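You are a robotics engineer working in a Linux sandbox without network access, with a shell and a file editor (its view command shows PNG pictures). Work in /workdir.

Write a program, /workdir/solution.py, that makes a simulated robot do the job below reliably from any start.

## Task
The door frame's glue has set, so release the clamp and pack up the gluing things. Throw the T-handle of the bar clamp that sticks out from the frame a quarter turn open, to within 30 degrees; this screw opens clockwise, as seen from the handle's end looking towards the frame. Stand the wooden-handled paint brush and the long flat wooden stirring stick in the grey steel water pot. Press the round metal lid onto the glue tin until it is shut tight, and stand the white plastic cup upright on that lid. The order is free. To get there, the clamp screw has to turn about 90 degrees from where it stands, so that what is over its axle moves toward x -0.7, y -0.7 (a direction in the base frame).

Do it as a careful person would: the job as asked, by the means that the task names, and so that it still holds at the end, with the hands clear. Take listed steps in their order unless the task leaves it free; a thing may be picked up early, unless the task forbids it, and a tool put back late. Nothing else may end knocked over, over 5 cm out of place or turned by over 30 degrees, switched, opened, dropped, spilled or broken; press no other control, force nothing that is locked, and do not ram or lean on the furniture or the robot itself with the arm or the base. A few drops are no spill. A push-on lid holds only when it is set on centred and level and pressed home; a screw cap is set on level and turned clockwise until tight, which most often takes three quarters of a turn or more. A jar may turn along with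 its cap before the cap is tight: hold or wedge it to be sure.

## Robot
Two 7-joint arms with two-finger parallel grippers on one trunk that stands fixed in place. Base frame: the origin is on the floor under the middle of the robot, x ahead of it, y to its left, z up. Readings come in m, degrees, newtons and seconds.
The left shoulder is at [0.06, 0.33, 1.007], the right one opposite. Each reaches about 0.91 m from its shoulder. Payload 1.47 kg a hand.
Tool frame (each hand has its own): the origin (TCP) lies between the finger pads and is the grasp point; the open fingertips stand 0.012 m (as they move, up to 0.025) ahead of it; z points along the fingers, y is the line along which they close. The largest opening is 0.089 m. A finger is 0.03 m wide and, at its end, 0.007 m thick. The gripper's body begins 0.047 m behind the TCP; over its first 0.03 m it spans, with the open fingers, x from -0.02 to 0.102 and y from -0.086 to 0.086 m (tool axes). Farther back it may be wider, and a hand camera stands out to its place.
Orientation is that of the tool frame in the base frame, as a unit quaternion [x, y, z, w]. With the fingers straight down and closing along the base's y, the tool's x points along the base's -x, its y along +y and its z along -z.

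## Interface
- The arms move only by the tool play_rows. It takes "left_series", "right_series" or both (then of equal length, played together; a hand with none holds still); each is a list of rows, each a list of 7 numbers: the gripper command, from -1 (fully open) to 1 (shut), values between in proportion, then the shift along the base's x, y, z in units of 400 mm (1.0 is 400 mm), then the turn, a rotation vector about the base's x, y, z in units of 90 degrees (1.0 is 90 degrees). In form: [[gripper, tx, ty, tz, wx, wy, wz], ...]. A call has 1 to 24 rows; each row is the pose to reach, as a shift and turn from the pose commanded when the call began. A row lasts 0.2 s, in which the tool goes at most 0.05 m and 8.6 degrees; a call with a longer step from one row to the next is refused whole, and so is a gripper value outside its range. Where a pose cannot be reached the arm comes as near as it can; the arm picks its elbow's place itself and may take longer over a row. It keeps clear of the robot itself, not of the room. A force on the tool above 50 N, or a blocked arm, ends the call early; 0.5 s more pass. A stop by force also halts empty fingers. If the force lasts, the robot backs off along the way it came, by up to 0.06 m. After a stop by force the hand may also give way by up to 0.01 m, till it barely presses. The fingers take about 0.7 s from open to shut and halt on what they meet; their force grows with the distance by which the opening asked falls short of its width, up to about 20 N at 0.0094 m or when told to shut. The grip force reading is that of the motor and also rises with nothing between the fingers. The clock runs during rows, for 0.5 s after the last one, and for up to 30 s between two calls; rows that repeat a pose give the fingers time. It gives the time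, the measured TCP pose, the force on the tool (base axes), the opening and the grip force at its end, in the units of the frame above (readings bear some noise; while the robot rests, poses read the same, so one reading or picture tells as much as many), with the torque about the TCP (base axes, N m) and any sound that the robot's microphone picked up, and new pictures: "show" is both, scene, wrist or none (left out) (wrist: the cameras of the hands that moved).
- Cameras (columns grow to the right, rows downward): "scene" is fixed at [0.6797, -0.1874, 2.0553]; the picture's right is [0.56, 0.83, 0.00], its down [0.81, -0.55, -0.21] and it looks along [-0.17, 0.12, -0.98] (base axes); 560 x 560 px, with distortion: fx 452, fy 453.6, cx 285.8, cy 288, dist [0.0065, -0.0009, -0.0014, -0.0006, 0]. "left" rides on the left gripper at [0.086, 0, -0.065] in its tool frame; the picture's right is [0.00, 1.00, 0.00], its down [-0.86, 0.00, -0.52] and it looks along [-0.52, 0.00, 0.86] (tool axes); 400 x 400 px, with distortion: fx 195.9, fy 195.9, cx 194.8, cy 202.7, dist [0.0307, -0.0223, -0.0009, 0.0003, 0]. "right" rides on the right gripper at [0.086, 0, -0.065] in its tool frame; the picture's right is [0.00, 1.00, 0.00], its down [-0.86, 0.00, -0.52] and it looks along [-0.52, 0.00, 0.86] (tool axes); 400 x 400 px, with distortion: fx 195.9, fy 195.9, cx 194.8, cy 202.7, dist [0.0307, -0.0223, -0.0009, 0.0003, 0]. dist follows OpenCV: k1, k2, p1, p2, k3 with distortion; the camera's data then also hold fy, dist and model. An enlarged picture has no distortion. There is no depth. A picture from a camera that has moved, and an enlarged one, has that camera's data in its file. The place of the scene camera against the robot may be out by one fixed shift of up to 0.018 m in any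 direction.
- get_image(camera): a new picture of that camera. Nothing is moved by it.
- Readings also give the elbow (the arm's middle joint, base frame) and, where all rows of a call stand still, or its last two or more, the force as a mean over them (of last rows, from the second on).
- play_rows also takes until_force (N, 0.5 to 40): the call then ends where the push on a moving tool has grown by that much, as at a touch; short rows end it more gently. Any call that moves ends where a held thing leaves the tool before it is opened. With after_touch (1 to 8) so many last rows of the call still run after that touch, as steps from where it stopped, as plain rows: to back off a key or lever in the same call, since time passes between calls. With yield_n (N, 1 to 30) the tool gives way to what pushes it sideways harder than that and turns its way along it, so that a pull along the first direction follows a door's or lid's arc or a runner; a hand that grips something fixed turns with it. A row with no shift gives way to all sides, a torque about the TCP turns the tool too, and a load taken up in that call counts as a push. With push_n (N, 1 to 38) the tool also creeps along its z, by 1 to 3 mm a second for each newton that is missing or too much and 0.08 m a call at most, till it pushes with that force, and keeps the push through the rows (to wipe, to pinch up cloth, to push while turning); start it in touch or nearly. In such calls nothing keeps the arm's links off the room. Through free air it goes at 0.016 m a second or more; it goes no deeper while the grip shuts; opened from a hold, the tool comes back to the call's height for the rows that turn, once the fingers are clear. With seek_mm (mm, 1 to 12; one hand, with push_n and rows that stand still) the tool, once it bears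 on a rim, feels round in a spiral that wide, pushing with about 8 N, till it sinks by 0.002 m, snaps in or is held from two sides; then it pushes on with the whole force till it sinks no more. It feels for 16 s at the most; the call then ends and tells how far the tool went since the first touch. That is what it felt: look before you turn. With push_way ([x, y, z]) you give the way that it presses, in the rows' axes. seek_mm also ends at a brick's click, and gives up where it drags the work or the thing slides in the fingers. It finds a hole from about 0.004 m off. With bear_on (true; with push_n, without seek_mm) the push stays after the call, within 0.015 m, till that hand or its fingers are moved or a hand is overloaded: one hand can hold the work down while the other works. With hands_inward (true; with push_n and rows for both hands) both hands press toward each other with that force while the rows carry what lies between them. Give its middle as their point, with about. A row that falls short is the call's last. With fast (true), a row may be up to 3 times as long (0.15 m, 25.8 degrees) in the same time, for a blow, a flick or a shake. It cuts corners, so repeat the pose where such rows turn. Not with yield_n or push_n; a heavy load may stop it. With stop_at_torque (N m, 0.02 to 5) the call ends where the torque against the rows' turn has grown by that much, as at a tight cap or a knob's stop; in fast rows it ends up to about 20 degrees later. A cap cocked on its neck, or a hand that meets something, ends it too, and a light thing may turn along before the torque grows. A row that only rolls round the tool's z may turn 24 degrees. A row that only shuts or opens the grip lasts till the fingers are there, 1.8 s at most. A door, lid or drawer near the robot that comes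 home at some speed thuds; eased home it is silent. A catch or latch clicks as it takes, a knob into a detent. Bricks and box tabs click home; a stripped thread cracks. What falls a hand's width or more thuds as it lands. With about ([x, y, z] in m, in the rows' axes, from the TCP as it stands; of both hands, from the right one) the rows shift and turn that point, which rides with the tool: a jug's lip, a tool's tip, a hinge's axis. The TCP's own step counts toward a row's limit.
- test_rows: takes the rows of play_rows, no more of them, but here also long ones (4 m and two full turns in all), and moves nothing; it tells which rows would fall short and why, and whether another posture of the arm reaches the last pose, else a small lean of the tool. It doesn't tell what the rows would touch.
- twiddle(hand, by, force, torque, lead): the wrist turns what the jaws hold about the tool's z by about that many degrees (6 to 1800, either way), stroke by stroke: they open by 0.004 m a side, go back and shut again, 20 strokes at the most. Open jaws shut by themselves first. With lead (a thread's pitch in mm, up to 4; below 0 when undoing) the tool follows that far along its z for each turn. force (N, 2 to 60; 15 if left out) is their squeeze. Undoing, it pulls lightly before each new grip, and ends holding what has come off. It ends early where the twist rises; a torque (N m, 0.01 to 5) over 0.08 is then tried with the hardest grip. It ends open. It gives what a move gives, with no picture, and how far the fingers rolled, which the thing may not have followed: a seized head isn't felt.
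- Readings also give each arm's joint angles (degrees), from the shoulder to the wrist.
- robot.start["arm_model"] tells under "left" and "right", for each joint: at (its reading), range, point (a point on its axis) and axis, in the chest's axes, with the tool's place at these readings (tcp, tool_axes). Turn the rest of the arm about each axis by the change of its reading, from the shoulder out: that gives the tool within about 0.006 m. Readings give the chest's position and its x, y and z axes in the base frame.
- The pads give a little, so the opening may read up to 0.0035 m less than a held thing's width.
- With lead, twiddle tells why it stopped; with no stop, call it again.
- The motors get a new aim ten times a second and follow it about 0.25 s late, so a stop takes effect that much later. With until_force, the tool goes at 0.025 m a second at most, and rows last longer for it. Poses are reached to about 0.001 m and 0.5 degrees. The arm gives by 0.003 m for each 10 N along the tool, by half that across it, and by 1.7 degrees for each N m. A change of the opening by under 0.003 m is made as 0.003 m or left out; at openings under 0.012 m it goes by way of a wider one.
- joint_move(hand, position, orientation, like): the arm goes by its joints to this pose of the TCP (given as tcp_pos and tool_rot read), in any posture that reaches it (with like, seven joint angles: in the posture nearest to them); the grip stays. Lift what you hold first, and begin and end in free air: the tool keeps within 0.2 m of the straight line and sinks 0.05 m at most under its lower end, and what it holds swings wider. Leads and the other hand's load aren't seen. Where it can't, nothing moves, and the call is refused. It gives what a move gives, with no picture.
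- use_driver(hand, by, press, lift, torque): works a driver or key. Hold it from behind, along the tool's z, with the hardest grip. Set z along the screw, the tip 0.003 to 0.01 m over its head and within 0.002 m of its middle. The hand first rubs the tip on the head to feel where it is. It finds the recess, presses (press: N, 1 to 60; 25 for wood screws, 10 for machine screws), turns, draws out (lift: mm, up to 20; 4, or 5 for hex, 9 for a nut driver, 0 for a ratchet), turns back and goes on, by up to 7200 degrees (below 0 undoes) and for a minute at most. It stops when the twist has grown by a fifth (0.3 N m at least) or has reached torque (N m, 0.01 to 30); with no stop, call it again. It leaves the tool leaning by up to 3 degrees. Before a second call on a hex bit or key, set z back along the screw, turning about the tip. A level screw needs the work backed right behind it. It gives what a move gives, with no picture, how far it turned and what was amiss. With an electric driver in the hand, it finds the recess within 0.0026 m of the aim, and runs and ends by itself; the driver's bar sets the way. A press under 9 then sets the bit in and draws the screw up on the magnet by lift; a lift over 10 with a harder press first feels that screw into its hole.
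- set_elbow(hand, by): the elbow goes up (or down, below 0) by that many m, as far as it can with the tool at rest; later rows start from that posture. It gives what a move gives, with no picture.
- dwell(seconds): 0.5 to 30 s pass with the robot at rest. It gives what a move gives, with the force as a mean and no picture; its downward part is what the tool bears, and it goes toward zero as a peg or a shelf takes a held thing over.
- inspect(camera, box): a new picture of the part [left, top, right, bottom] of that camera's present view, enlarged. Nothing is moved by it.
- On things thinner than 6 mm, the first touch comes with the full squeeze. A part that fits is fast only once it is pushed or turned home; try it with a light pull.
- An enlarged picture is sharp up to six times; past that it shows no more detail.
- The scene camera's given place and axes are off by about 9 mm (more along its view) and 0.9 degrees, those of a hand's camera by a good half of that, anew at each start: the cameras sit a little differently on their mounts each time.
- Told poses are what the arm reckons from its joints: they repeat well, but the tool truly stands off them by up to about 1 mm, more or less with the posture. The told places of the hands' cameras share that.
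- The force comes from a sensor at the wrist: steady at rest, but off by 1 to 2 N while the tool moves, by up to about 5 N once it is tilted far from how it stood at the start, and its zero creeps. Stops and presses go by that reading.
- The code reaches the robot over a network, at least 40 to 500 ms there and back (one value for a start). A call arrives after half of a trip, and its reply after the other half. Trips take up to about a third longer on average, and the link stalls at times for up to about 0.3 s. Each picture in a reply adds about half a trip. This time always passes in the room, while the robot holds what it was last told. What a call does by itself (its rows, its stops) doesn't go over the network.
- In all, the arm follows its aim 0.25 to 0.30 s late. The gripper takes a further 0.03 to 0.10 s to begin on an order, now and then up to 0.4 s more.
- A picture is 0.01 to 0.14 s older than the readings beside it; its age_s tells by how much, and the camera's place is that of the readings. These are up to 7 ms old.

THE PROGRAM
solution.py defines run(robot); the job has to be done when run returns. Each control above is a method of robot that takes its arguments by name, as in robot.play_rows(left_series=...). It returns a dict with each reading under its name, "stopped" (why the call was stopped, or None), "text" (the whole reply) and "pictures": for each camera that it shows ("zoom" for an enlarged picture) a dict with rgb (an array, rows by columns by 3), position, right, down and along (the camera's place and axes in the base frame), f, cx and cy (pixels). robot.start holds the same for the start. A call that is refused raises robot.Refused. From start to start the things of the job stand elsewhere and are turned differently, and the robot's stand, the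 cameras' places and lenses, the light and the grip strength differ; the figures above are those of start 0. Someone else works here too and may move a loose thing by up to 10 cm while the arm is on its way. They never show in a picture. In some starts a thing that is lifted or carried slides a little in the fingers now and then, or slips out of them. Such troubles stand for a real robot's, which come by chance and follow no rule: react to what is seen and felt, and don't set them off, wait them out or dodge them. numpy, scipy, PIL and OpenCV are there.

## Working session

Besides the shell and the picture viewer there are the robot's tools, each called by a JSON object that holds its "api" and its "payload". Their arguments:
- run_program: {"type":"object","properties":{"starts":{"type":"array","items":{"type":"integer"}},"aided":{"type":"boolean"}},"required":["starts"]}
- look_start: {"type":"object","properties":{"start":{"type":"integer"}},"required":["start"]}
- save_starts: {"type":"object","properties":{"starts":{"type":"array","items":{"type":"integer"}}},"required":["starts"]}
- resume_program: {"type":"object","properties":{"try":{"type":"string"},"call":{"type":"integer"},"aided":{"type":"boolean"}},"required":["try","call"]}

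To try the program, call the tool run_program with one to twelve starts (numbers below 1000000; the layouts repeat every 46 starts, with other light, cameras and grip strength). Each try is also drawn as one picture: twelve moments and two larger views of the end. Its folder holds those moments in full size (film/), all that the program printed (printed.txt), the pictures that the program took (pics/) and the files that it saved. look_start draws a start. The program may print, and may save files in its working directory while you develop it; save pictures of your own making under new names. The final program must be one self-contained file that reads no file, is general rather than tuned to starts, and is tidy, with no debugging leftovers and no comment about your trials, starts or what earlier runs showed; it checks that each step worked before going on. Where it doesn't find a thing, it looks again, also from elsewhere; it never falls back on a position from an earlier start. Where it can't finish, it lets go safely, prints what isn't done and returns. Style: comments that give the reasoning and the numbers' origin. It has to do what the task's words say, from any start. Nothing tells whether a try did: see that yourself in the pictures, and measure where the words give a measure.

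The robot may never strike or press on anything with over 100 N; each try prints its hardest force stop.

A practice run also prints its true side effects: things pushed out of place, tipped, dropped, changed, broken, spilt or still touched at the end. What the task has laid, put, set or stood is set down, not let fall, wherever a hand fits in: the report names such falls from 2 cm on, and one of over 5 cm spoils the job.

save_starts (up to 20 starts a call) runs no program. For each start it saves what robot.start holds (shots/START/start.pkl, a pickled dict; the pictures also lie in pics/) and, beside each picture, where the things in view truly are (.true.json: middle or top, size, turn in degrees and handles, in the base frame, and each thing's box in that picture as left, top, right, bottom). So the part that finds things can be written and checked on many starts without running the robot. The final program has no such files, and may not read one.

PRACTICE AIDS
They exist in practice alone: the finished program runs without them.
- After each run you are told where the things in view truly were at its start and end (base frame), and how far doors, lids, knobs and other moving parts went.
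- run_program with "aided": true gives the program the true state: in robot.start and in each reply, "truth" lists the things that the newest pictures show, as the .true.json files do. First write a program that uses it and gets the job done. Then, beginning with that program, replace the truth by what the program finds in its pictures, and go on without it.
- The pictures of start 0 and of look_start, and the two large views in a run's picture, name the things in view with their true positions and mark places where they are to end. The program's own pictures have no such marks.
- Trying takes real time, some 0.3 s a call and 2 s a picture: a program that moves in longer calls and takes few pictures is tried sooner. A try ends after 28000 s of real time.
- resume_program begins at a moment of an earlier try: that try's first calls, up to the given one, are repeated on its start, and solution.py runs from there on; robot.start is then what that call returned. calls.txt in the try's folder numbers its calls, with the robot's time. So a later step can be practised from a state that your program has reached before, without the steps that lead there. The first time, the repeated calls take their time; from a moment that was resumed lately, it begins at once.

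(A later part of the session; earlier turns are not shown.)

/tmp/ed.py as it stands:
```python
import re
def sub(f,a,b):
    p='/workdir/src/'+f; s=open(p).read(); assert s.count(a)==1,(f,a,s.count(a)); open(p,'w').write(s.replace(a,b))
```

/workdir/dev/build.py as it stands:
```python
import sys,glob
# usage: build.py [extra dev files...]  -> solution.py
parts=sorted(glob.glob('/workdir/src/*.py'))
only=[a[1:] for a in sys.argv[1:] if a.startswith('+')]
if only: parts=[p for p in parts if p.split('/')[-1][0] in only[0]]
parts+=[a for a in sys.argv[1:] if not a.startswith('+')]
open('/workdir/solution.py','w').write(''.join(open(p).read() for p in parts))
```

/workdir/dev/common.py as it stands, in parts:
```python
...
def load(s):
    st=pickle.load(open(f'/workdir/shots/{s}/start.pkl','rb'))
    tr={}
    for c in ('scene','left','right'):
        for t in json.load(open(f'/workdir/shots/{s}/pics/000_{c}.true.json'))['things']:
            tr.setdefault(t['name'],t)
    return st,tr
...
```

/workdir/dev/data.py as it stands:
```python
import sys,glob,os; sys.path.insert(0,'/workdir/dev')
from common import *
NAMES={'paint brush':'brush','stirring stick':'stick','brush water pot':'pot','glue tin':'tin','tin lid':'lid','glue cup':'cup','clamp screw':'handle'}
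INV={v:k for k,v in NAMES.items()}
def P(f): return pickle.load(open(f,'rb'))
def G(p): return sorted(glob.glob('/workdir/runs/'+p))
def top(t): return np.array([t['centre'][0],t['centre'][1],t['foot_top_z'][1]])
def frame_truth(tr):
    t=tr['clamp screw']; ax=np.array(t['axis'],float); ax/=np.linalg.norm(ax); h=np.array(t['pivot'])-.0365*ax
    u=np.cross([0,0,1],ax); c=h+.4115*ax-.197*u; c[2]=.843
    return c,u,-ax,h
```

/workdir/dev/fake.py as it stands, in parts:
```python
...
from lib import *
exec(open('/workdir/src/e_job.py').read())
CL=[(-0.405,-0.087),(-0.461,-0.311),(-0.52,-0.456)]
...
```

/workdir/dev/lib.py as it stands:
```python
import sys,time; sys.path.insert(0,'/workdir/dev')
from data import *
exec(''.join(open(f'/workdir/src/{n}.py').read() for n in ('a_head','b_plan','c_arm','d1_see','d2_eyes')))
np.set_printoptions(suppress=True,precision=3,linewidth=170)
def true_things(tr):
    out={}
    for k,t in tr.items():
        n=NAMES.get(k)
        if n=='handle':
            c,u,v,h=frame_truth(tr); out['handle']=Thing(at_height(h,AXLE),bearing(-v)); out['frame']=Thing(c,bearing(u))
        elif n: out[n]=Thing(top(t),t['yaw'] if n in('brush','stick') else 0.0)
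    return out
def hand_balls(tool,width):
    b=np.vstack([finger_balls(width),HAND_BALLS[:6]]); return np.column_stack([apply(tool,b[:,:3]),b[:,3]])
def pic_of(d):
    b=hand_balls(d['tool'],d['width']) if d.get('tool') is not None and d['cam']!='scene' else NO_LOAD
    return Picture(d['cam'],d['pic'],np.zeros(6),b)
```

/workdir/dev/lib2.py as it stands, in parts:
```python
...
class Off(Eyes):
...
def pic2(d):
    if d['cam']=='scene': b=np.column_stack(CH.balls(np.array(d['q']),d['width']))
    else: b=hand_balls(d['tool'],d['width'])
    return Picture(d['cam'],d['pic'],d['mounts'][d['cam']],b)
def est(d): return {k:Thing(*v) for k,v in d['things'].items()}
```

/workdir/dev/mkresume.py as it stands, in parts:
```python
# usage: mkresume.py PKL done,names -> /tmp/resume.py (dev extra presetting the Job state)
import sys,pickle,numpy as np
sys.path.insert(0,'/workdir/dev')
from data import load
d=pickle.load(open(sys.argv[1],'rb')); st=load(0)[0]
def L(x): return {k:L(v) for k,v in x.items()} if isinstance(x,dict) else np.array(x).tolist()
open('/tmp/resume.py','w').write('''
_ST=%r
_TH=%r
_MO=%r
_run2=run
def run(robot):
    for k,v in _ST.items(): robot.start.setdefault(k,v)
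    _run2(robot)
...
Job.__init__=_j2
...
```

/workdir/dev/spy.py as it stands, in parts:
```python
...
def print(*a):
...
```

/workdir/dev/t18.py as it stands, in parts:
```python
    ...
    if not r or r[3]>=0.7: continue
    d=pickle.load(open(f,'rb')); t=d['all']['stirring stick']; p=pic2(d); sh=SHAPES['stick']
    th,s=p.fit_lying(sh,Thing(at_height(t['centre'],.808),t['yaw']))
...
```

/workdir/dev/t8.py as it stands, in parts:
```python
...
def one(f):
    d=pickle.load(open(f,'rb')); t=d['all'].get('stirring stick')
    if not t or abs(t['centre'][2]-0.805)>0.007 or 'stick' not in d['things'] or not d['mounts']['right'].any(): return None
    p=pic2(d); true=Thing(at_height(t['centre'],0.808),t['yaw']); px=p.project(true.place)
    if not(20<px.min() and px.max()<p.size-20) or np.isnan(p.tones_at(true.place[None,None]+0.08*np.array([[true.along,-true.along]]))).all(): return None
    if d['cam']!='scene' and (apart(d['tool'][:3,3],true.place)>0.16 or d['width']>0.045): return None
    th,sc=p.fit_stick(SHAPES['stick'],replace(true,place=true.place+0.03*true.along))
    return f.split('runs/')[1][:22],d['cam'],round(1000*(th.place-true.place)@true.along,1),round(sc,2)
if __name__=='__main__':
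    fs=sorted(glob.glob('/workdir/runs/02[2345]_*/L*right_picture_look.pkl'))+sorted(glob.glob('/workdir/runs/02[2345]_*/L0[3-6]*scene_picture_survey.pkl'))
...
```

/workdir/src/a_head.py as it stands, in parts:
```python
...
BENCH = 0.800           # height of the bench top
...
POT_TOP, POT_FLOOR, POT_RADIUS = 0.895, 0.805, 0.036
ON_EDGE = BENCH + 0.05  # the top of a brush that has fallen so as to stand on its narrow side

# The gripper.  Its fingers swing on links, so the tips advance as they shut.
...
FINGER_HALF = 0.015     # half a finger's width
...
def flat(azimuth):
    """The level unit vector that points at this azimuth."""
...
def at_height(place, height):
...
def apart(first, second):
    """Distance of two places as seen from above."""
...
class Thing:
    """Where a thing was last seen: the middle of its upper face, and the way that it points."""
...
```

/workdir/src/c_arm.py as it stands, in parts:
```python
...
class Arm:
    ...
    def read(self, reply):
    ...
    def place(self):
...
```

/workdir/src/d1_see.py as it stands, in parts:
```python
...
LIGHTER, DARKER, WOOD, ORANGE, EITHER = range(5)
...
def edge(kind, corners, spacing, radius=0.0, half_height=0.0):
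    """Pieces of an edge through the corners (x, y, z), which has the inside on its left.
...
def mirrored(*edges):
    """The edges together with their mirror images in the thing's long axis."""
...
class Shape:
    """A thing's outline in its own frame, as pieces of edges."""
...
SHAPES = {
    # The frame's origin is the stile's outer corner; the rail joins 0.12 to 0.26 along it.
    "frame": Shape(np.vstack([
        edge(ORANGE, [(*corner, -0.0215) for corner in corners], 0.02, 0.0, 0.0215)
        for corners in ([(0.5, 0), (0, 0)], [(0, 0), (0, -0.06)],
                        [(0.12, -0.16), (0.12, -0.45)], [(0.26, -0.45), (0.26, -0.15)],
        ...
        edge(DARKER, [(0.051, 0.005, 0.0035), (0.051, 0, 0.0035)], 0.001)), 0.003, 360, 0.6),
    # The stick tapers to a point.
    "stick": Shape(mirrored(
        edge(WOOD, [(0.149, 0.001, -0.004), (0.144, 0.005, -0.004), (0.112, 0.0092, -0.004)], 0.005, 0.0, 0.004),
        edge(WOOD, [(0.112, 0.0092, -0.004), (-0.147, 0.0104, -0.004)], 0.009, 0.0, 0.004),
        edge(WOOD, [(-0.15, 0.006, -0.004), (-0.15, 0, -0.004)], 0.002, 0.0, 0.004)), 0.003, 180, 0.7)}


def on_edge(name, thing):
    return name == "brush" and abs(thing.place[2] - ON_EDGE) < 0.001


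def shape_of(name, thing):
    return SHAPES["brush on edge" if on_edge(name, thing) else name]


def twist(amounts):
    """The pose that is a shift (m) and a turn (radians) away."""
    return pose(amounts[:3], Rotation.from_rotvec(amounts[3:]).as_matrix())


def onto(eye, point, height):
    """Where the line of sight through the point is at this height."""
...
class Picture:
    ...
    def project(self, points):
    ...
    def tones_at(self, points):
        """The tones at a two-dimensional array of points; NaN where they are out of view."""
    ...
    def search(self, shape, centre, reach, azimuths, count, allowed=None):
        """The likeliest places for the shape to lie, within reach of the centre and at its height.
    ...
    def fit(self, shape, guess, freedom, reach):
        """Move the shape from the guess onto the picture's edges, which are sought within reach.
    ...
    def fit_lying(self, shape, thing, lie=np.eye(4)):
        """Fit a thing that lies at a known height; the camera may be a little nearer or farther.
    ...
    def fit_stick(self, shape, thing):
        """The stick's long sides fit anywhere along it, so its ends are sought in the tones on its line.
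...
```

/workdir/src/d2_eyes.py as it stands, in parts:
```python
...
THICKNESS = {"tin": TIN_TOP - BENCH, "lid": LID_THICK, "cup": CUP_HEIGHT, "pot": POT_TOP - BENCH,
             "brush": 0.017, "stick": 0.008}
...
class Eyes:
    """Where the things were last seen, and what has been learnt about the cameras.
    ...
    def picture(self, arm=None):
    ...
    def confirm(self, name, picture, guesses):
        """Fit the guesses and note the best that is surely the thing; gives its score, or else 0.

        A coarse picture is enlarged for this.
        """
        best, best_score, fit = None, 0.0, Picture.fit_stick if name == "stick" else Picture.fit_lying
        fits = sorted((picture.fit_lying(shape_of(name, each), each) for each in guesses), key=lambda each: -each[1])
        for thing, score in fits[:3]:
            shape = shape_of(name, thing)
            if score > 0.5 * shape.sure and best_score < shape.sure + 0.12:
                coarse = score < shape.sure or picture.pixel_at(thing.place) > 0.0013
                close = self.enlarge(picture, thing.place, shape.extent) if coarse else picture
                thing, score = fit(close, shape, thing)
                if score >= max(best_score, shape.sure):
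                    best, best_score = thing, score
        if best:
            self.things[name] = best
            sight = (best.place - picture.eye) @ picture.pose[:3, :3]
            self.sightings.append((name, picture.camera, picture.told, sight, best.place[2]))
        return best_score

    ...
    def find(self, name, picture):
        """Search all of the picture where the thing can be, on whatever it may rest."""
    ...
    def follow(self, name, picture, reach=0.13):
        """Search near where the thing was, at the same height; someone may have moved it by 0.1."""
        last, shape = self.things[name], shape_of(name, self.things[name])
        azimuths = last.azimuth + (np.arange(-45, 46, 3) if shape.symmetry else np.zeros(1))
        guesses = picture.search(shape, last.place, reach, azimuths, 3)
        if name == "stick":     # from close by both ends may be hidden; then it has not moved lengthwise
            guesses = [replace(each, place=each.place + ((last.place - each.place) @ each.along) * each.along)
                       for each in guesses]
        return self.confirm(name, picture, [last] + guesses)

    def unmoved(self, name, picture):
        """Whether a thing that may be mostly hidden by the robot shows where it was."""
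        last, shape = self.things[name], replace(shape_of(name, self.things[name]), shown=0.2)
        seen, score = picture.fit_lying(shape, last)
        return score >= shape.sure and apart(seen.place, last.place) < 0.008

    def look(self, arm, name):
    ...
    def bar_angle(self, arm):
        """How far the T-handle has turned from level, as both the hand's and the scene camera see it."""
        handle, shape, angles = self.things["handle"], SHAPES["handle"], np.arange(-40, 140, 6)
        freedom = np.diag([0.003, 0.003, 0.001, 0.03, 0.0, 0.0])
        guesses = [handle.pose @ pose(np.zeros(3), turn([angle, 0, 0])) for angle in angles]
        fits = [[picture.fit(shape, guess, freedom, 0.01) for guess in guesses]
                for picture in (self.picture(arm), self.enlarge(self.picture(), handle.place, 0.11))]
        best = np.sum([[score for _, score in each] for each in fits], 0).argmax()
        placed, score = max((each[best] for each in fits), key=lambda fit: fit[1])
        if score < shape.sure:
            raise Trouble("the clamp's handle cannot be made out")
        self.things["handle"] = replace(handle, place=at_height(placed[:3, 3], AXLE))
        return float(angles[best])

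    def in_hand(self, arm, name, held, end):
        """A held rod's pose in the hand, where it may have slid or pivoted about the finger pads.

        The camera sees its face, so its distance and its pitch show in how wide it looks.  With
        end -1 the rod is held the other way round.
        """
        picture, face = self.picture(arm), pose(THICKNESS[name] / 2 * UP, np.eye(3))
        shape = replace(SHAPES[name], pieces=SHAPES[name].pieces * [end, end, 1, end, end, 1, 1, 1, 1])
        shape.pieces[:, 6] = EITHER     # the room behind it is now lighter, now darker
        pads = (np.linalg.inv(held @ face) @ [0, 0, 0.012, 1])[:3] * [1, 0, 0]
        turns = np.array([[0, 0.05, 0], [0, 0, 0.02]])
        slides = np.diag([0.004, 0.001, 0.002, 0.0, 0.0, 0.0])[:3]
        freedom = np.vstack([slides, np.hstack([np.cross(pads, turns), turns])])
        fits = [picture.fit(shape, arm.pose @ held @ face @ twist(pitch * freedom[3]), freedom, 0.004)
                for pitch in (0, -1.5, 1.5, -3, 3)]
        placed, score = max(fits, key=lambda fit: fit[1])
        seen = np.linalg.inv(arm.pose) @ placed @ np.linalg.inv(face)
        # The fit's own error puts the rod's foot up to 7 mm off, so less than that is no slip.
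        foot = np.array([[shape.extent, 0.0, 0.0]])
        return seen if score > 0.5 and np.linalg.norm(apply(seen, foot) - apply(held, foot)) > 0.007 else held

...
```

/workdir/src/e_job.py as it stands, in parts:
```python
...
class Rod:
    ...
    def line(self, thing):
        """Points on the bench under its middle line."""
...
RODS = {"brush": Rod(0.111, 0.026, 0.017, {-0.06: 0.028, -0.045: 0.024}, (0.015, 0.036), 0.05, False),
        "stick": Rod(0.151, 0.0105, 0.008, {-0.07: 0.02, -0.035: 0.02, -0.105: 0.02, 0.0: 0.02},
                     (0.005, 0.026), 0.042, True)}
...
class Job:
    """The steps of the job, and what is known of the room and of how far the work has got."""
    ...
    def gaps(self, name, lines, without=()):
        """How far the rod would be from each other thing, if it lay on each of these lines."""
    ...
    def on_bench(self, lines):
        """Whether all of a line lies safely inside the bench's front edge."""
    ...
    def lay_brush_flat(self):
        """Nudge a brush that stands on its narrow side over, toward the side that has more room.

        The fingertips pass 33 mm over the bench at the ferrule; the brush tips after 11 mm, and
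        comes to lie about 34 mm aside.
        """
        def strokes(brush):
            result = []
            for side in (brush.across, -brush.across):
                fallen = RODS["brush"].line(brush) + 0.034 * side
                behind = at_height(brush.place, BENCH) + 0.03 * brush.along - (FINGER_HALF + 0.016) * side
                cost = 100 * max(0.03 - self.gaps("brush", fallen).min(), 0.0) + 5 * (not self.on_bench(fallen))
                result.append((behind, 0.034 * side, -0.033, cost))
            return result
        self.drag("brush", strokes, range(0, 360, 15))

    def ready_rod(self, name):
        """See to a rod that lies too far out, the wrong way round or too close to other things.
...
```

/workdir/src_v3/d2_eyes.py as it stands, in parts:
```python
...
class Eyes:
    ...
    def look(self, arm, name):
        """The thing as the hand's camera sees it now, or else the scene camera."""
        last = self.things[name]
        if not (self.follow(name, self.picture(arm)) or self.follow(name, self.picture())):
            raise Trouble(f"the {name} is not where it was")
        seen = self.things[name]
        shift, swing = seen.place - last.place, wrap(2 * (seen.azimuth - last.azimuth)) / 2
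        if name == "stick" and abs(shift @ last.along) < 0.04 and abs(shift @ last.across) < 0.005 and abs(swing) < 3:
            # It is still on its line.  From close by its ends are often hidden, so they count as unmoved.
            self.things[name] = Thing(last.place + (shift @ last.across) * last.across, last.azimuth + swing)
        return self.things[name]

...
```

```bash
cd /workdir; cat > /tmp/e1.py <<'EOF'
exec(open('/tmp/ed.py').read())
sub('a_head.py','''# The tops of brush and stick if they have slipped and come to stand on a narrow side.
ON_EDGE = {"brush": BENCH + 0.05, "stick": BENCH + 0.021}
''','''ON_EDGE = BENCH + 0.05  # the top of a brush that has fallen so as to stand on its narrow side
''')
sub('d1_see.py','''    "stick on edge": Shape(mirrored(
        edge(WOOD, [(0.147, 0.004, -0.0105), (0.12, 0.004, -0.0105)], 0.009, 0.0, 0.006),
        edge(WOOD, [(0.12, 0.004, -0.0105), (-0.147, 0.004, -0.0105)], 0.009, 0.0, 0.0095)), 0.003, 180, 0.7)}
''','''    # On its edge it rises above its origin, which stays where its face would be.
    "stick on edge": Shape(mirrored(
        edge(WOOD, [(0.147, 0.004, 0.0025), (0.12, 0.004, 0.0025)], 0.009, 0.0, 0.006),
        edge(WOOD, [(0.12, 0.004, 0.0025), (-0.147, 0.004, 0.0025)], 0.009, 0.0, 0.0095)), 0.003, 180, 0.7)}
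''')
sub('d1_see.py','''    return abs(thing.place[2] - ON_EDGE.get(name, 0.0)) < 0.001


def shape_of(name, thing):
    return SHAPES[f"{name} on edge" if on_edge(name, thing) else name]
''','''    return name == "brush" and abs(thing.place[2] - ON_EDGE) < 0.001


def outlines(name, thing):
    """The shapes that a thing may show.  The stick is handled alike on its face and on its edge."""
    if name == "stick":
        return [SHAPES["stick"], SHAPES["stick on edge"]]
    return [SHAPES["brush on edge" if on_edge(name, thing) else name]]


def best_fit(fits):
    return max(fits, key=lambda fit: fit[1])
''')
sub('d1_see.py','''        return max((self.fit_lying(shape, Thing(place, thing.azimuth + flip)) for flip in (0, 180)),
                   key=lambda fit: fit[1])''','''        return best_fit(self.fit_lying(shape, Thing(place, thing.azimuth + flip)) for flip in (0, 180))''')
sub('d2_eyes.py','''        fits = sorted((picture.fit_lying(shape_of(name, each), each) for each in guesses), key=lambda each: -each[1])
        for thing, score in fits[:3]:
            shape = shape_of(name, thing)
''','''        fits = [best_fit(picture.fit_lying(shape, guess) for shape in outlines(name, guess)) for guess in guesses]
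        for thing, score in sorted(fits, key=lambda each: -each[1])[:3]:
            shape = outlines(name, thing)[0]
''')
sub('d2_eyes.py','''                thing, score = fit(close, shape, thing)
''','''                thing, score = best_fit(fit(close, each, thing) for each in outlines(name, thing))
''')
sub('d2_eyes.py','''        if name in ON_EDGE:     # on its edge it scores over 0.88, and other thin things up to 0.7
            shape = SHAPES[f"{name} on edge"]
            raised = picture.search(shape, at_height(centre, ON_EDGE[name]), reach, np.arange(0, shape.symmetry, 3), 4)
''','''        if name in ("brush", "stick"):      # on its edge it scores over 0.8, and other thin things up to 0.7
            shape, height = SHAPES[f"{name} on edge"], ON_EDGE if name == "brush" else BENCH + THICKNESS[name]
            raised = picture.search(shape, at_height(centre, height), reach, np.arange(0, shape.symmetry, 3), 4)
''')
sub('d2_eyes.py','''        last, shape = self.things[name], shape_of(name, self.things[name])
        azimuths = last.azimuth + (np.arange(-45, 46, 3) if shape.symmetry else np.zeros(1))
        guesses = picture.search(shape, last.place, reach, azimuths, 3)
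''','''        last = self.things[name]
        azimuths = last.azimuth + (np.arange(-45, 46, 3) if SHAPES[name].symmetry else np.zeros(1))
        guesses = [each for shape in outlines(name, last)
                   for each in picture.search(shape, last.place, reach, azimuths, 3)]
''')
sub('d2_eyes.py','''        last, shape = self.things[name], replace(shape_of(name, self.things[name]), shown=0.2)
        seen, score = picture.fit_lying(shape, last)
        return score >= shape.sure and apart(seen.place, last.place) < 0.008
''','''        last = self.things[name]
        seen, score = best_fit(picture.fit_lying(replace(shape, shown=0.2), last) for shape in outlines(name, last))
        return score >= SHAPES[name].sure and apart(seen.place, last.place) < 0.008
''')
sub('d2_eyes.py','''        placed, score = max((each[best] for each in fits), key=lambda fit: fit[1])''','''        placed, score = best_fit(each[best] for each in fits)''')
sub('d2_eyes.py','''        placed, score = max(fits, key=lambda fit: fit[1])''','''        placed, score = best_fit(fits)''')
EOF
python3 /tmp/e1.py; grep -n "shape_of" src/*.py dev/*.py | head; cat dev/lib2.py; python3 dev/build.py
sed -i 's/th,sc=p.fit_stick(SHAPES\[.stick.\],replace(true,place=true.place+0.03\*true.along))/th,sc=best_fit(p.fit_stick(sh,replace(true,place=true.place+0.03*true.along)) for sh in outlines("stick",true))/; s/round(sc,2)$/round(sc,2),round(1000*(th.place-true.place)@true.across,1)/' dev/t8.py
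cat >> dev/t8.py <<'EOF'
    print('across',np.percentile(np.abs([x[4] for x in r]),[50,90,99,100])); print([x for x in r if x[3]<0.7])
EOF
cd dev; time python3 t8.py
```

```text
from lib import *
from multiprocessing import Pool
CH=Chain(load(0)[0],'right')
class Off(Eyes):
    def __init__(s): super().__init__(None,[])
    def enlarge(s,p,*a): return p
def pic2(d):
    if d['cam']=='scene': b=np.column_stack(CH.balls(np.array(d['q']),d['width']))
    else: b=hand_balls(d['tool'],d['width'])
    return Picture(d['cam'],d['pic'],d['mounts'][d['cam']],b)
def est(d): return {k:Thing(*v) for k,v in d['things'].items()}
226 [ 1.3   4.75 27.05] 14 13
across [0.8   2.1   3.175 3.3  ]
[('022_start165/L199_righ', 'right', np.float64(-1.5), np.float64(0.43), np.float64(-0.2)), ('023_start169/L196_righ', 'right', np.float64(-1.0), np.float64(0.68), np.float64(-0.1)), ('023_start169/L198_righ', 'right', np.float64(-1.1), np.float64(0.59), np.float64(-0.0)), ('023_start169/L200_righ', 'right', np.float64(-0.8), np.float64(0.64), np.float64(-0.1)), ('023_start170/L186_righ', 'right', np.float64(-1.4), np.float64(0.62), np.float64(-2.3)), ('023_start170/L192_righ', 'right', np.float64(-1.5), np.float64(0.62), np.float64(-1.9)), ('023_start170/L194_righ', 'right', np.float64(-1.1), np.float64(0.65), np.float64(-2.4)), ('023_start170/L254_righ', 'right', np.float64(22.6), np.float64(0.69), np.float64(-1.0)), ('024_start189/L201_righ', 'right', np.float64(-0.7), np.float64(0.61), np.float64(3.1)), ('024_start189/L203_righ', 'right', np.float64(-1.0), np.float64(0.53), np.float64(2.8)), ('024_start216/L197_righ', 'right', np.float64(0.0), np.float64(0.64), np.float64(-0.7)), ('025_start189/L186_righ', 'right', np.float64(-0.4), np.float64(0.62), np.float64(3.2)), ('025_start189/L188_righ',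 'right', np.float64(-0.3), np.float64(0.59), np.float64(3.2)), ('025_start189/L194_righ', 'right', np.float64(0.0), np.float64(0.62), np.float64(3.1))]
real	0m12.315s
user	0m18.531s
sys	0m2.966s
```

```bash
cd /workdir/dev; cat > t19.py <<'EOF'
from lib2 import *
def mk(h):
    s=SHAPES['stick']; p=s.pieces.copy(); p[:,2]=-h; p[:,8]=h; return replace(s,pieces=p)
V=[mk(h) for h in (0.004,0.003,0.002,0.001,0.0)]+[SHAPES['stick on edge']]
def one(f):
    d=pickle.load(open(f,'rb')); t=d['all'].get('stirring stick')
    if not t or abs(t['centre'][2]-0.805)>0.007 or 'stick' not in d['things'] or not d['mounts']['right'].any(): return None
    p=pic2(d); true=Thing(at_height(t['centre'],0.808),t['yaw']); px=p.project(true.place)
    if not(20<px.min() and px.max()<p.size-20) or np.isnan(p.tones_at(true.place[None,None]+0.08*np.array([[true.along,-true.along]]))).all(): return None
    if d['cam']!='scene' and (apart(d['tool'][:3,3],true.place)>0.16 or d['width']>0.045): return None
    out=[]
    for sh in V:
        th,sc=p.fit_stick(sh,replace(true,place=true.place+0.03*true.along))
        out.append((sc,1000*(th.place-true.place)@true.along,1000*(th.place-true.place)@true.across))
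    return f.split('runs/')[1][:22],d['cam'],np.array(out)
if __name__=='__main__':
    fs=sorted(glob.glob('/workdir/runs/02[23456]_*/L*right_picture_look.pkl'))+sorted(glob.glob('/workdir/runs/02[23456]_*/L0[3-6]*scene_picture_survey.pkl'))
    with Pool(2) as P_: r=[x for x in P_.map(one,fs) if x]
    for cam in ('right','scene'):
        A=np.array([x[2] for x in r if x[1]==cam]); print(cam,len(A))
        for combo in ((0,),(1,),(2,),(3,),(4,),(0,5),(1,5),(2,5),(3,5),(4,5),(0,4,5),(0,3,5)):
            B=A[:,combo]; B=B[np.arange(len(B)),B[:,:,0].argmax(1)]
            print(combo,'low',(B[:,0]<0.7).sum(),'min',np.sort(B[:,0])[:5].round(2),'along',np.percentile(np.abs(B[:,1]),[50,90,99]).round(1),'across',np.percentile(np.abs(B[:,2]),[50,90,100]).round(1))
EOF
python3 t19.py
```

```text
right 233
(0,) low 20 min [0.13 0.43 0.47 0.53 0.58] along [ 1.3  5.1 28.3] across [0.8 1.8 3.2]
(1,) low 17 min [0.14 0.42 0.47 0.57 0.57] along [ 1.1  3.9 28.5] across [0.8 1.7 2.7]
(2,) low 6 min [0.14 0.42 0.48 0.68 0.68] along [ 1.2  3.8 28.7] across [0.8 1.7 2.7]
(3,) low 9 min [0.14 0.41 0.48 0.61 0.65] along [ 1.2  4.1 31.9] across [0.8 1.7 2.7]
(4,) low 8 min [0.16 0.4  0.48 0.59 0.62] along [ 1.3  4.2 35.7] across [0.8 1.8 3.1]
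(0, 5) low 19 min [0.13 0.43 0.47 0.53 0.58] along [ 1.3  5.3 28.3] across [0.8 1.8 4.3]
(1, 5) low 17 min [0.14 0.42 0.47 0.57 0.57] along [ 1.1  4.  28.5] across [0.8 1.7 4.3]
(2, 5) low 6 min [0.14 0.42 0.48 0.68 0.68] along [ 1.2  3.8 28.7] across [0.8 1.7 6.3]
(3, 5) low 7 min [0.14 0.41 0.48 0.66 0.69] along [ 1.2  4.  29.6] across [0.8 1.7 6.3]
(4, 5) low 6 min [0.16 0.4  0.48 0.65 0.66] along [ 1.3  4.2 30. ] across [0.8 1.9 6.3]
(0, 4, 5) low 4 min [0.16 0.43 0.48 0.69 0.7 ] along [ 1.2  3.7 28.5] across [0.8 1.8 2.7]
(0, 3, 5) low 4 min [0.14 0.43 0.48 0.69 0.7 ] along [ 1.2  3.8 28.3] across [0.8 1.6 2.7]
scene 63
(0,) low 0 min [0.94 0.97 0.97 0.97 0.98] along [1.6 3.  4.9] across [1.4 2.8 6. ]
(1,) low 0 min [0.94 0.98 0.98 0.98 0.99] along [1.3 3.  4.9] across [1.2 2.5 5.3]
(2,) low 0 min [0.94 0.98 0.98 0.99 0.99] along [1.  3.1 4.6] across [1.  2.4 4.7]
(3,) low 0 min [0.94 0.98 0.98 0.99 0.99] along [1.3 3.5 4.9] across [1.  2.5 4.2]
(4,) low 0 min [0.94 0.98 0.98 0.98 0.99] along [1.7 3.9 5.6] across [1.1 2.7 3.9]
(0, 5) low 0 min [0.94 0.97 0.97 0.98 0.98] along [1.6 3.2 6.8] across [1.2 2.6 3.3]
(1, 5) low 0 min [0.94 0.98 0.98 0.98 0.99] along [1.5 3.1 6.4] across [1.2 2.4 3.3]
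(2, 5) low 0 min [0.94 0.98 0.98 0.99 0.99] along [1.  3.1 4.6] across [1.  2.4 4.7]
(3, 5) low 0 min [0.94 0.98 0.98 0.99 0.99] along [1.3 3.5 4.9] across [1.  2.5 4.2]
(4, 5) low 0 min [0.94 0.98 0.98 0.98 0.99] along [1.7 3.9 5.6] across [1.1 2.7 3.9]
(0, 4, 5) low 0 min [0.94 0.98 0.98 0.98 0.99] along [1.7 3.8 5.6] across [1.3 2.6 3.9]
(0, 3, 5) low 0 min [0.94 0.98 0.98 0.99 0.99] along [1.4 3.3 4.9] across [1.1 2.6 4.2]
```

```bash
cd /workdir; cat > /tmp/e1.py <<'EOF'
exec(open('/tmp/ed.py').read())
sub('d1_see.py','''    # The stick tapers to a point.
    "stick": Shape(mirrored(
        edge(WOOD, [(0.149, 0.001, -0.004), (0.144, 0.005, -0.004), (0.112, 0.0092, -0.004)], 0.005, 0.0, 0.004),
        edge(WOOD, [(0.112, 0.0092, -0.004), (-0.147, 0.0104, -0.004)], 0.009, 0.0, 0.004),
        edge(WOOD, [(-0.15, 0.006, -0.004), (-0.15, 0, -0.004)], 0.002, 0.0, 0.004)), 0.003, 180, 0.7),
''','''    # The stick tapers to a point.  Its sides may be lit or in shade, so their upper half is counted.
    "stick": Shape(mirrored(
        edge(WOOD, [(0.149, 0.001, -0.002), (0.144, 0.005, -0.002), (0.112, 0.0092, -0.002)], 0.005, 0.0, 0.002),
        edge(WOOD, [(0.112, 0.0092, -0.002), (-0.147, 0.0104, -0.002)], 0.009, 0.0, 0.002),
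        edge(WOOD, [(-0.15, 0.006, -0.002), (-0.15, 0, -0.002)], 0.002, 0.0, 0.002)), 0.003, 180, 0.7),
''')
EOF
python3 /tmp/e1.py; python3 dev/build.py; cd dev; cat > t17.py <<'EOF'
# stick on edge: find / follow on the saved pictures of try 028, and false positives on the others
from lib2 import *
import glob
def one(f):
    d=pickle.load(open(f,'rb')); t=d['all'].get('stirring stick'); p=pic2(d)
    if not t or 'frame' not in d['things'] or not d['mounts']['right'].any(): return None
    e=Off(); e.things.update(est(d))
    if 'look' in f:
        if not (t['centre'][2]<0.84 and 60<t['tilt']<120) or 'stick' not in e.things or apart(d['tool'][:3,3],t['centre'])>0.2: return None
        e.things['stick']=Thing(at_height(t['centre'],0.808)+[0.004,0.004,0],t['yaw']); s=e.follow('stick',p); th=e.things['stick'] if s else None
    else:
        e.things.pop('stick',None); s=e.find('stick',p); th=e.things.get('stick')
    return dict(f=f.split('_start')[1][:32],z=t['centre'][2],tilt=t['tilt'],s=s,err=th and ((th.place-t['centre'])@np.array([flat(t['yaw']),flat(t['yaw']+90)]).T*1000).round(0))
fs=sorted(glob.glob('/workdir/runs/028*/L*_view.pkl')+glob.glob('/workdir/runs/028*/L*picture_survey.pkl')+glob.glob('/workdir/runs/028*/L*picture_look.pkl'))
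if len(sys.argv)>1: fs=[f for f in fs if any(a in f for a in sys.argv[1:])]
with Pool(2) as P: R=[r for r in P.map(one,fs) if r]
for r in R:
    if r['z']<0.84 and 60<r['tilt']<120: print('EDGE',r['f'],r['z'],'%.2f'%r['s'],r['err'])
    elif r['s'] and (r['z']>0.85 or abs(r['err'][1])>6): print('FALSE',r['f'],r['z'],r['tilt'],'%.2f'%r['s'],r['err'])
print(len(R))
EOF
time python3 t17.py
```

```text
EDGE 322/L472_scene_picture_survey.pk 0.81 0.86 [-7.  2.]
EDGE 322/L481_right_picture_view.pkl 0.81 0.99 [ 2. -1.]
EDGE 322/L486_right_picture_view.pkl 0.81 0.00 None
EDGE 322/L493_right_picture_look.pkl 0.81 0.94 [12. -1.]
EDGE 322/L494_scene_picture_look.pkl 0.81 0.89 [2. 2.]
EDGE 322/L499_scene_picture_survey.pk 0.81 0.87 [-7.  2.]
EDGE 322/L508_right_picture_look.pkl 0.81 0.88 [12. -1.]
EDGE 322/L509_scene_picture_look.pkl 0.81 0.89 [2. 2.]
EDGE 322/L514_scene_picture_survey.pk 0.81 0.88 [-0.  2.]
EDGE 322/L523_right_picture_view.pkl 0.81 0.99 [ 2. -2.]
EDGE 322/L528_right_picture_view.pkl 0.81 0.00 None
EDGE 322/L535_right_picture_look.pkl 0.81 0.90 [10. -1.]
EDGE 322/L536_scene_picture_look.pkl 0.81 0.86 [2. 2.]
EDGE 322/L541_scene_picture_survey.pk 0.81 0.86 [4. 2.]
EDGE 322/L550_right_picture_look.pkl 0.81 0.90 [10. -1.]
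EDGE 322/L551_scene_picture_look.pkl 0.81 0.88 [2. 2.]
EDGE 322/L556_scene_picture_survey.pk 0.81 0.88 [-0.  2.]
EDGE 333/L431_scene_picture_survey.pk 0.81 0.99 [2. 0.]
EDGE 333/L442_right_picture_view.pkl 0.81 1.00 [-1.  1.]
EDGE 333/L447_right_picture_view.pkl 0.81 1.00 [-1.  1.]
EDGE 333/L452_right_picture_view.pkl 0.81 0.94 [2. 0.]
EDGE 333/L457_right_picture_look.pkl 0.81 0.95 [-16.  -1.]
EDGE 333/L458_scene_picture_look.pkl 0.81 0.00 None
EDGE 333/L463_scene_picture_survey.pk 0.81 1.00 [-1.  0.]
EDGE 333/L474_right_picture_view.pkl 0.81 1.00 [-0.  1.]
EDGE 333/L479_right_picture_view.pkl 0.81 1.00 [-1.  1.]
EDGE 333/L484_right_picture_view.pkl 0.81 0.91 [-1.  0.]
EDGE 333/L491_right_picture_look.pkl 0.81 1.00 [ 1. -0.]
EDGE 333/L492_scene_picture_look.pkl 0.81 0.00 None
EDGE 333/L498_scene_picture_survey.pk 0.81 1.00 [-1.  0.]
EDGE 333/L509_right_picture_view.pkl 0.81 1.00 [-1.  1.]
EDGE 333/L514_right_picture_view.pkl 0.81 1.00 [-1.  1.]
EDGE 333/L519_right_picture_view.pkl 0.81 0.96 [2. 1.]
EDGE 333/L524_right_picture_look.pkl 0.81 1.00 [-9.  0.]
EDGE 333/L525_scene_picture_look.pkl 0.81 0.00 None
EDGE 333/L530_scene_picture_survey.pk 0.81 1.00 [-1.  0.]
EDGE 333/L541_right_picture_view.pkl 0.81 1.00 [-1.  1.]
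EDGE 333/L546_right_picture_view.pkl 0.81 1.00 [-1.  1.]
EDGE 333/L551_right_picture_view.pkl 0.81 0.95 [-1.  0.]
EDGE 333/L556_right_picture_look.pkl 0.81 0.98 [-15.  -1.]
EDGE 333/L557_scene_picture_look.pkl 0.81 0.00 None
EDGE 333/L562_scene_picture_survey.pk 0.81 1.00 [-3.  0.]
EDGE 333/L573_right_picture_view.pkl 0.81 1.00 [-1.  1.]
EDGE 333/L578_right_picture_view.pkl 0.81 1.00 [-1.  1.]
EDGE 333/L583_right_picture_view.pkl 0.81 0.93 [3. 1.]
EDGE 333/L590_right_picture_look.pkl 0.81 1.00 [ 1. -0.]
EDGE 333/L596_right_picture_look.pkl 0.81 0.99 [ 1. -0.]
EDGE 333/L597_scene_picture_look.pkl 0.81 0.00 None
EDGE 333/L602_scene_picture_survey.pk 0.81 1.00 [-1.  0.]
EDGE 333/L613_right_picture_view.pkl 0.81 1.00 [6. 1.]
EDGE 333/L618_right_picture_view.pkl 0.81 1.00 [-1.  1.]
EDGE 333/L623_right_picture_view.pkl 0.81 0.93 [2. 0.]
FALSE 336/L380_scene_picture_survey.pk 0.828 9 0.84 [10. 10.]
EDGE 336/L417_scene_picture_survey.pk 0.831 0.92 [22.  5.]
EDGE 336/L427_right_picture_look.pkl 0.831 0.99 [-5.  2.]
EDGE 336/L429_right_picture_look.pkl 0.831 0.78 [ 5. -0.]
EDGE 336/L430_scene_picture_look.pkl 0.831 1.00 [31.  4.]
EDGE 336/L435_right_picture_look.pkl 0.831 0.96 [5. 2.]
EDGE 336/L441_right_picture_look.pkl 0.831 0.96 [3. 2.]
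EDGE 336/L443_right_picture_look.pkl 0.831 0.78 [ 5. -0.]
EDGE 336/L444_scene_picture_look.pkl 0.831 1.00 [31.  4.]
EDGE 336/L449_right_picture_look.pkl 0.831 0.96 [5. 2.]
EDGE 336/L455_scene_picture_survey.pk 0.831 0.92 [22.  5.]
EDGE 336/L465_right_picture_look.pkl 0.831 0.99 [-5.  2.]
EDGE 336/L467_right_picture_look.pkl 0.831 0.78 [5. 0.]
EDGE 336/L468_scene_picture_look.pkl 0.831 0.93 [31.  4.]
EDGE 336/L473_scene_picture_survey.pk 0.831 0.92 [22.  5.]
EDGE 336/L483_right_picture_look.pkl 0.831 0.96 [5. 2.]
EDGE 336/L485_right_picture_look.pkl 0.831 0.77 [ 5. -0.]
EDGE 336/L486_scene_picture_look.pkl 0.831 0.93 [31.  5.]
EDGE 336/L493_right_picture_look.pkl 0.831 0.96 [5. 2.]
EDGE 336/L499_right_picture_look.pkl 0.831 0.96 [5. 3.]
EDGE 336/L501_right_picture_look.pkl 0.831 0.75 [ 7. -0.]
EDGE 336/L502_scene_picture_look.pkl 0.831 0.88 [31.  4.]
EDGE 336/L507_scene_picture_survey.pk 0.831 0.92 [22.  5.]
EDGE 336/L517_right_picture_look.pkl 0.831 0.96 [5. 2.]
EDGE 336/L519_right_picture_look.pkl 0.831 0.78 [ 5. -0.]
EDGE 336/L520_scene_picture_look.pkl 0.831 0.96 [31.  4.]
EDGE 336/L527_right_picture_look.pkl 0.831 0.97 [5. 2.]
EDGE 336/L533_right_picture_look.pkl 0.831 0.96 [5. 2.]
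EDGE 336/L535_right_picture_look.pkl 0.831 0.77 [ 5. -0.]
EDGE 336/L536_scene_picture_look.pkl 0.831 0.88 [31.  4.]
EDGE 336/L541_scene_picture_survey.pk 0.831 0.92 [22.  5.]
EDGE 336/L551_right_picture_look.pkl 0.831 0.94 [23.  2.]
EDGE 336/L558_right_picture_look.pkl 0.831 0.96 [5. 3.]
EDGE 336/L562_right_picture_look.pkl 0.831 0.95 [5. 3.]
EDGE 336/L564_right_picture_look.pkl 0.831 0.78 [ 5. -0.]
EDGE 336/L565_scene_picture_look.pkl 0.831 0.98 [31.  4.]
EDGE 336/L570_right_picture_look.pkl 0.831 0.96 [5. 2.]
EDGE 336/L576_scene_picture_survey.pk 0.831 0.92 [22.  5.]
EDGE 336/L586_right_picture_look.pkl 0.831 0.95 [23.  1.]
EDGE 336/L593_right_picture_look.pkl 0.831 0.96 [5. 4.]
EDGE 336/L599_right_picture_look.pkl 0.831 0.93 [21.  2.]
EDGE 336/L606_right_picture_look.pkl 0.831 0.97 [5. 2.]
EDGE 336/L612_scene_picture_survey.pk 0.831 0.92 [22.  5.]
EDGE 340/L486_scene_picture_survey.pk 0.81 0.99 [-0.  3.]
EDGE 340/L497_right_picture_view.pkl 0.81 1.00 [0. 1.]
EDGE 340/L502_right_picture_view.pkl 0.81 0.95 [-0.  1.]
EDGE 340/L507_right_picture_look.pkl 0.81 0.97 [-14.   2.]
EDGE 340/L508_scene_picture_look.pkl 0.81 0.00 None
EDGE 340/L512_scene_picture_survey.pk 0.81 0.99 [1. 3.]
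EDGE 340/L523_right_picture_view.pkl 0.81 1.00 [-3.  0.]
EDGE 340/L528_right_picture_view.pkl 0.81 0.90 [3. 2.]
EDGE 340/L534_right_picture_look.pkl 0.81 0.98 [8. 1.]
EDGE 340/L535_scene_picture_look.pkl 0.81 0.00 None
EDGE 340/L539_scene_picture_survey.pk 0.81 0.99 [-2.  3.]
EDGE 340/L550_right_picture_view.pkl 0.81 1.00 [0. 1.]
EDGE 340/L555_right_picture_view.pkl 0.81 0.89 [3. 1.]
EDGE 340/L561_right_picture_look.pkl 0.81 0.98 [8. 1.]
EDGE 340/L562_scene_picture_look.pkl 0.81 0.00 None
EDGE 340/L566_scene_picture_survey.pk 0.81 0.99 [-0.  3.]
EDGE 340/L577_right_picture_view.pkl 0.81 1.00 [0. 0.]
EDGE 340/L582_right_picture_view.pkl 0.81 0.88 [3. 1.]
EDGE 340/L588_right_picture_look.pkl 0.81 0.94 [-16.   1.]
EDGE 340/L589_scene_picture_look.pkl 0.81 0.00 None
EDGE 340/L593_scene_picture_survey.pk 0.81 0.99 [-2.  3.]
EDGE 340/L604_right_picture_view.pkl 0.81 0.99 [7. 1.]
EDGE 340/L609_right_picture_view.pkl 0.81 0.91 [3. 2.]
EDGE 340/L614_right_picture_look.pkl 0.81 0.96 [8. 1.]
EDGE 340/L615_scene_picture_look.pkl 0.81 0.00 None
EDGE 340/L619_scene_picture_survey.pk 0.81 0.99 [-2.  3.]
EDGE 340/L630_right_picture_view.pkl 0.81 1.00 [0. 0.]
EDGE 340/L635_right_picture_view.pkl 0.81 0.90 [0. 1.]
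286
real	1m24.992s
user	2m37.143s
sys	0m6.216s
```

```bash
cd /workdir; cat > /tmp/e1.py <<'EOF'
exec(open('/tmp/ed.py').read())
sub('e_job.py','''        The fingertips pass 33 mm over the bench at the ferrule; the brush tips after 11 mm, and
        comes to lie about 34 mm aside.
        """
        def strokes(brush):
            result = []
            for side in (brush.across, -brush.across):
                fallen = RODS["brush"].line(brush) + 0.034 * side
                behind = at_height(brush.place, BENCH) + 0.03 * brush.along - (FINGER_HALF + 0.016) * side
                cost = 100 * max(0.03 - self.gaps("brush", fallen).min(), 0.0) + 5 * (not self.on_bench(fallen))
                result.append((behind, 0.034 * side, -0.033, cost))
            return result
''','''        The fingertips pass 33 mm over the bench at the ferrule; the brush tips after 11 mm, and
        comes to lie about 34 mm aside.  Where they have no room there, bristles or handle will do.
        """
        places = ((0.03, 0.033, 0.0), (0.085, 0.033, 2.0), (-0.075, 0.014, 5.0))    # along it, height, cost

        def strokes(brush):
            result = []
            for side, (along, height, cost) in product((brush.across, -brush.across), places):
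                fallen = RODS["brush"].line(brush) + 0.034 * side
                behind = at_height(brush.place, BENCH) + along * brush.along - (FINGER_HALF + 0.016) * side
                cost += 100 * max(0.03 - self.gaps("brush", fallen).min(), 0.0) + 5 * (not self.on_bench(fallen))
                result.append((behind, 0.034 * side, -height, cost))
            return result
''')
EOF
python3 /tmp/e1.py; python3 dev/build.py; cat dev/mc3.py; grep -v "^    #\|MOVED" runs/028_start329/log.txt | tail -20; grep -n "DROP" runs/028_start322/log.txt runs/028_start333/log.txt runs/028_start340/log.txt runs/028_start329/log.txt
```

```text
"""Offline planning with a rod lying anywhere, any way round."""
from fake import *
def trial(k):
    s=k%46; rng=np.random.default_rng(k+1000); name="brush"; st,tr=load(s)
    class R: start=st; expect=0.007; swing=0
    R.tr=tr; R.edit=lambda t:None; j=FJob(R); j.log=[]; troubles=[]; j.survey(); arm=j.arms[0]; th=j.things
    th['lid']=Thing(at_height(th['tin'].place,LID_SHUT)); th['cup']=Thing(th['lid'].place+CUP_HEIGHT*UP); j.done|={'handle','lid','cup'}
    while True:
        new=Thing(at_height(j.eyes.region(name)[0]+rng.uniform(-.4,.4,3),ON_EDGE),rng.uniform(0,360)); line=RODS[name].line(new)
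        if j.gaps(name,line).min()>0.005 and j.on_bench(line) and 0.3<apart(new.place,arm.chain.shoulder)<0.8: th[name]=new; break
    info='%s r%.2f az%d gap%.0f'%(name,apart(new.place,arm.chain.shoulder),wrap(new.azimuth-bearing(new.place-arm.chain.shoulder)),1000*j.gaps(name,line).min())
    def attempt(n,*acts):
        if len(troubles)>1: return False
        try:
            for a in acts: a()
            return True
        except Trouble as e: troubles.append(n+':'+str(e)[:30]); j.failed+=j.begun[-1:]; j.arms[0].taken=None; j.arms[0].load=NO_LOAD; return False
    j.attempt=attempt
    with contextlib.redirect_stdout(io.StringIO()): j.work()
    return '%d L%d %s %s %s %s'%(k,s,'ok' if len(j.done)==5 else 'FAIL',info,troubles[:2],' '.join(j.log).replace('r:',''))
if __name__=='__main__':
    from multiprocessing import Pool
    ks=range(int(sys.argv[1]),int(sys.argv[2])) if sys.argv[1]!='k' else [int(a) for a in sys.argv[2:]]
    with Pool(2) as p:
        for r in p.imap(trial,ks): print(r,flush=True)
DROP stick hand [ 0.76 -0.53  0.98] -> [0.806, -0.491, 0.804] 180 36.0
stick: test drop
  #414 play_rows ['right hand out of reach, approached as far as the arm can: row 3 (row 3: the arm is stretched; short by 0.021 m and 0.0 degrees)']
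    stands stick True(na) False
survey ['cup', 'handle', 'lid'] []
    begin side  right (1, -0.07, 15) 1.43 off 0
    held stick same prior [ 0.7867 -0.469   0.9135] new [ 0.7867 -0.469   0.9135] true [0.785, -0.47, 0.913] w 0.0204
DROP stick hand [ 0.74 -0.53  1.05] -> [0.771, -0.479, 0.804] 0 46.0
stick: test drop
    stands stick True(na) False
survey ['cup', 'handle', 'lid'] []
    begin side  right (1, -0.07, 45) 1.37 off 1
    held stick same prior [ 0.7714 -0.4787  0.9142] new [ 0.7714 -0.4787  0.9142] true [0.77, -0.479, 0.914] w 0.0204
    begin side  right 120 0.44 off 10
    held stick same prior [ 0.472  -0.4386  1.1006] new [ 0.472  -0.4386  1.1006] true [0.471, -0.439, 1.101] w 0.0204
    held stick same prior [ 0.5024 -0.4922  0.9548] new [ 0.5024 -0.4922  0.9548] true [0.501, -0.492, 0.955] w 0.0204
    begin side  right None 5.73 off 1
    stands stick True
survey ['cup', 'handle', 'lid', 'stick'] []
Not done: stand the brush in the pot.
runs/028_start322/log.txt:108:DROP brush hand [ 0.49 -0.35  0.98] -> [0.553, -0.288, 0.808] 0 -40.0
runs/028_start322/log.txt:121:DROP brush hand [ 0.56 -0.39  0.94] -> [0.566, -0.376, 0.808] 0 -83.0
runs/028_start322/log.txt:134:DROP brush hand [ 0.53 -0.34  0.93] -> [0.557, -0.374, 0.808] 0 -89.0
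runs/028_start322/log.txt:147:DROP brush hand [ 0.52 -0.31  0.99] -> [0.527, -0.342, 0.808] 0 -108.0
runs/028_start322/log.txt:184:DROP stick hand [ 0.62 -0.35  1.07] -> [0.705, -0.324, 0.804] 0 171.0
runs/028_start322/log.txt:197:DROP stick hand [ 0.54 -0.29  1.05] -> [0.582, -0.328, 0.804] 180 154.0
runs/028_start322/log.txt:211:DROP stick hand [ 0.6  -0.46  1.15] -> [0.567, -0.437, 0.81] 90 119.0
runs/028_start333/log.txt:92:DROP brush hand [ 0.68 -0.55  0.98] -> [0.659, -0.513, 0.808] 0 84.0
runs/028_start333/log.txt:107:DROP brush hand [ 0.76 -0.55  1.08] -> [0.772, -0.499, 0.811] 176 50.0
runs/028_start333/log.txt:122:DROP brush hand [ 0.71 -0.56  1.06] -> [0.736, -0.525, 0.809] 173 43.0
runs/028_start333/log.txt:136:DROP brush hand [ 0.69 -0.42  1.1 ] -> [0.717, -0.442, 0.809] 173 -16.0
runs/028_start333/log.txt:170:DROP stick hand [ 0.7  -0.32  0.99] -> [0.78, -0.413, 0.804] 0 -36.0
runs/028_start333/log.txt:184:DROP stick hand [ 0.69 -0.43  1.1 ] -> [0.755, -0.461, 0.804] 0 -32.0
runs/028_start340/log.txt:93:DROP brush hand [-0.01 -0.87  1.1 ] -> [0.001, -0.928, 0.808] 0 -119.0
runs/028_start340/log.txt:110:DROP brush hand [-0.02 -0.81  1.08] -> [-0.141, -0.943, 0.83] 14 160.0
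runs/028_start340/log.txt:198:DROP stick hand [ 0.21 -0.75  1.03] -> [0.273, -0.756, 0.804] 180 150.0
runs/028_start340/log.txt:211:DROP stick hand [ 0.19 -0.66  1.02] -> [0.208, -0.641, 0.804] 180 128.0
runs/028_start340/log.txt:230:DROP stick hand [ 0.15 -0.57  1.04] -> [0.133, -0.628, 0.81] 90 113.0
runs/028_start329/log.txt:100:DROP brush hand [ 0.6  -0.51  0.95] -> [0.613, -0.462, 0.808] 0 110.0
runs/028_start329/log.txt:114:DROP brush hand [ 0.64 -0.47  1.1 ] -> [0.664, -0.484, 0.808] 0 113.0
runs/028_start329/log.txt:129:DROP brush hand [ 0.61 -0.52  0.95] -> [0.635, -0.469, 0.808] 0 92.0
runs/028_start329/log.txt:145:DROP brush hand [ 0.58 -0.46  1.19] -> [0.547, -0.534, 0.824] 91 89.0
runs/028_start329/log.txt:200:DROP stick hand [ 0.74 -0.53  1.1 ] -> [0.831, -0.503, 0.804] 180 36.0
runs/028_start329/log.txt:213:DROP stick hand [ 0.76 -0.53  0.98] -> [0.806, -0.491, 0.804] 180 36.0
runs/028_start329/log.txt:227:DROP stick hand [ 0.74 -0.53  1.05] -> [0.771, -0.479, 0.804] 0 46.0
```

```bash
cd /workdir; cat >> dev/mkresume.py <<'EOF'
if 'brush' in sys.argv[2]:
    open('/tmp/resume.py','a').write('''
_init3=Job.__init__
def _j3(s,robot):
    _init3(s,robot); s.pot_side=s.things['brush'].azimuth; s.before['brush']=None
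Job.__init__=_j3
_st3=Eyes.stands
Eyes.stands=lambda s,name,*a: True if name=='brush' else _st3(s,name,*a)
''')
EOF
sed -n 468,474p runs/028_start322/calls.txt | cut -c1-150; sed -n 427,433p runs/028_start333/calls.txt | cut -c1-150;  python3 dev/mkresume.py runs/028_start333/L431_scene_picture_survey.pkl handle,lid,cup,brush; python3 dev/build.py dev/spy.py /tmp/resume.py; ls runs | tail -3
```

```text
468 594.9 s play_rows
469 596.2 s play_rows
470 599.1 s joint_move
471 602.1 s joint_move
472 602.2 s get_image
473 602.5 s inspect
474 603.2 s inspect
427 703.5 s play_rows
428 705.4 s play_rows
429 707.7 s joint_move
430 709.8 s joint_move
431 710.2 s get_image
432 710.9 s inspect
433 712.2 s inspect
028_start355
028_start360
028_start364
```

{"api": "resume_program", "payload": {"try": "028_start333", "call": 430, "aided": true}}

```text
start 333: the program ran to its end; ended at 981 s after 185 calls; force stops 0; side effects: glue brush was dropped, not set down; picture: runs/029_start333/film.png
truly, at the start (base frame, m): clamp screw middle [0.495, 0.251, 0.824], turned to -0.0 degrees (shut -5400.0, open 1980.0); paint brush middle [0.634, -0.493, 0.808], turned 96.0 degrees; brush water pot middle [0.423, -0.395, 0.847], turned 71.0 degrees; glue tin middle [0.529, -0.323, 0.869], turned -142.0 degrees; stirring stick middle [0.791, -0.422, 0.804], turned -32.0 degrees; glue cup middle [0.884, -0.348, 0.838], turned 57.0 degrees; tin lid middle [0.665, -0.156, 0.847], turned 45.0 degrees; clamp jaw middle [0.678, 0.066, 0.784], slid to -0.0 (shut -0.06, open 0.022); tape measure middle [0.354, -0.467, 0.833], turned 85.0 degrees
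truly, at the end (base frame, m): clamp screw middle [0.496, 0.25, 0.824], turned to 88.8 degrees (shut -5400.0, open 1980.0); paint brush middle [0.437, -0.418, 0.908], turned 123.0 degrees; brush water pot middle [0.425, -0.399, 0.847], turned 72.0 degrees; glue tin middle [0.529, -0.323, 0.869], turned -142.0 degrees; stirring stick middle [0.42, -0.401, 0.953], turned 106.0 degrees; glue cup middle [0.531, -0.323, 0.98], turned 56.0 degrees; tin lid middle [0.529, -0.323, 0.938], turned 47.0 degrees
truly, parts that move: clamp screw turns from -5400 (shut) to 1980 (open) degrees: -0 at the start, -0 to 88.8 on the way, 88.8 at the end; clamp jaw slides from -60 (shut) to 22 (open) mm: -0 at the start, -0 to 1 on the way, 1 at the end
stick: the stick does not go down into the pot
```

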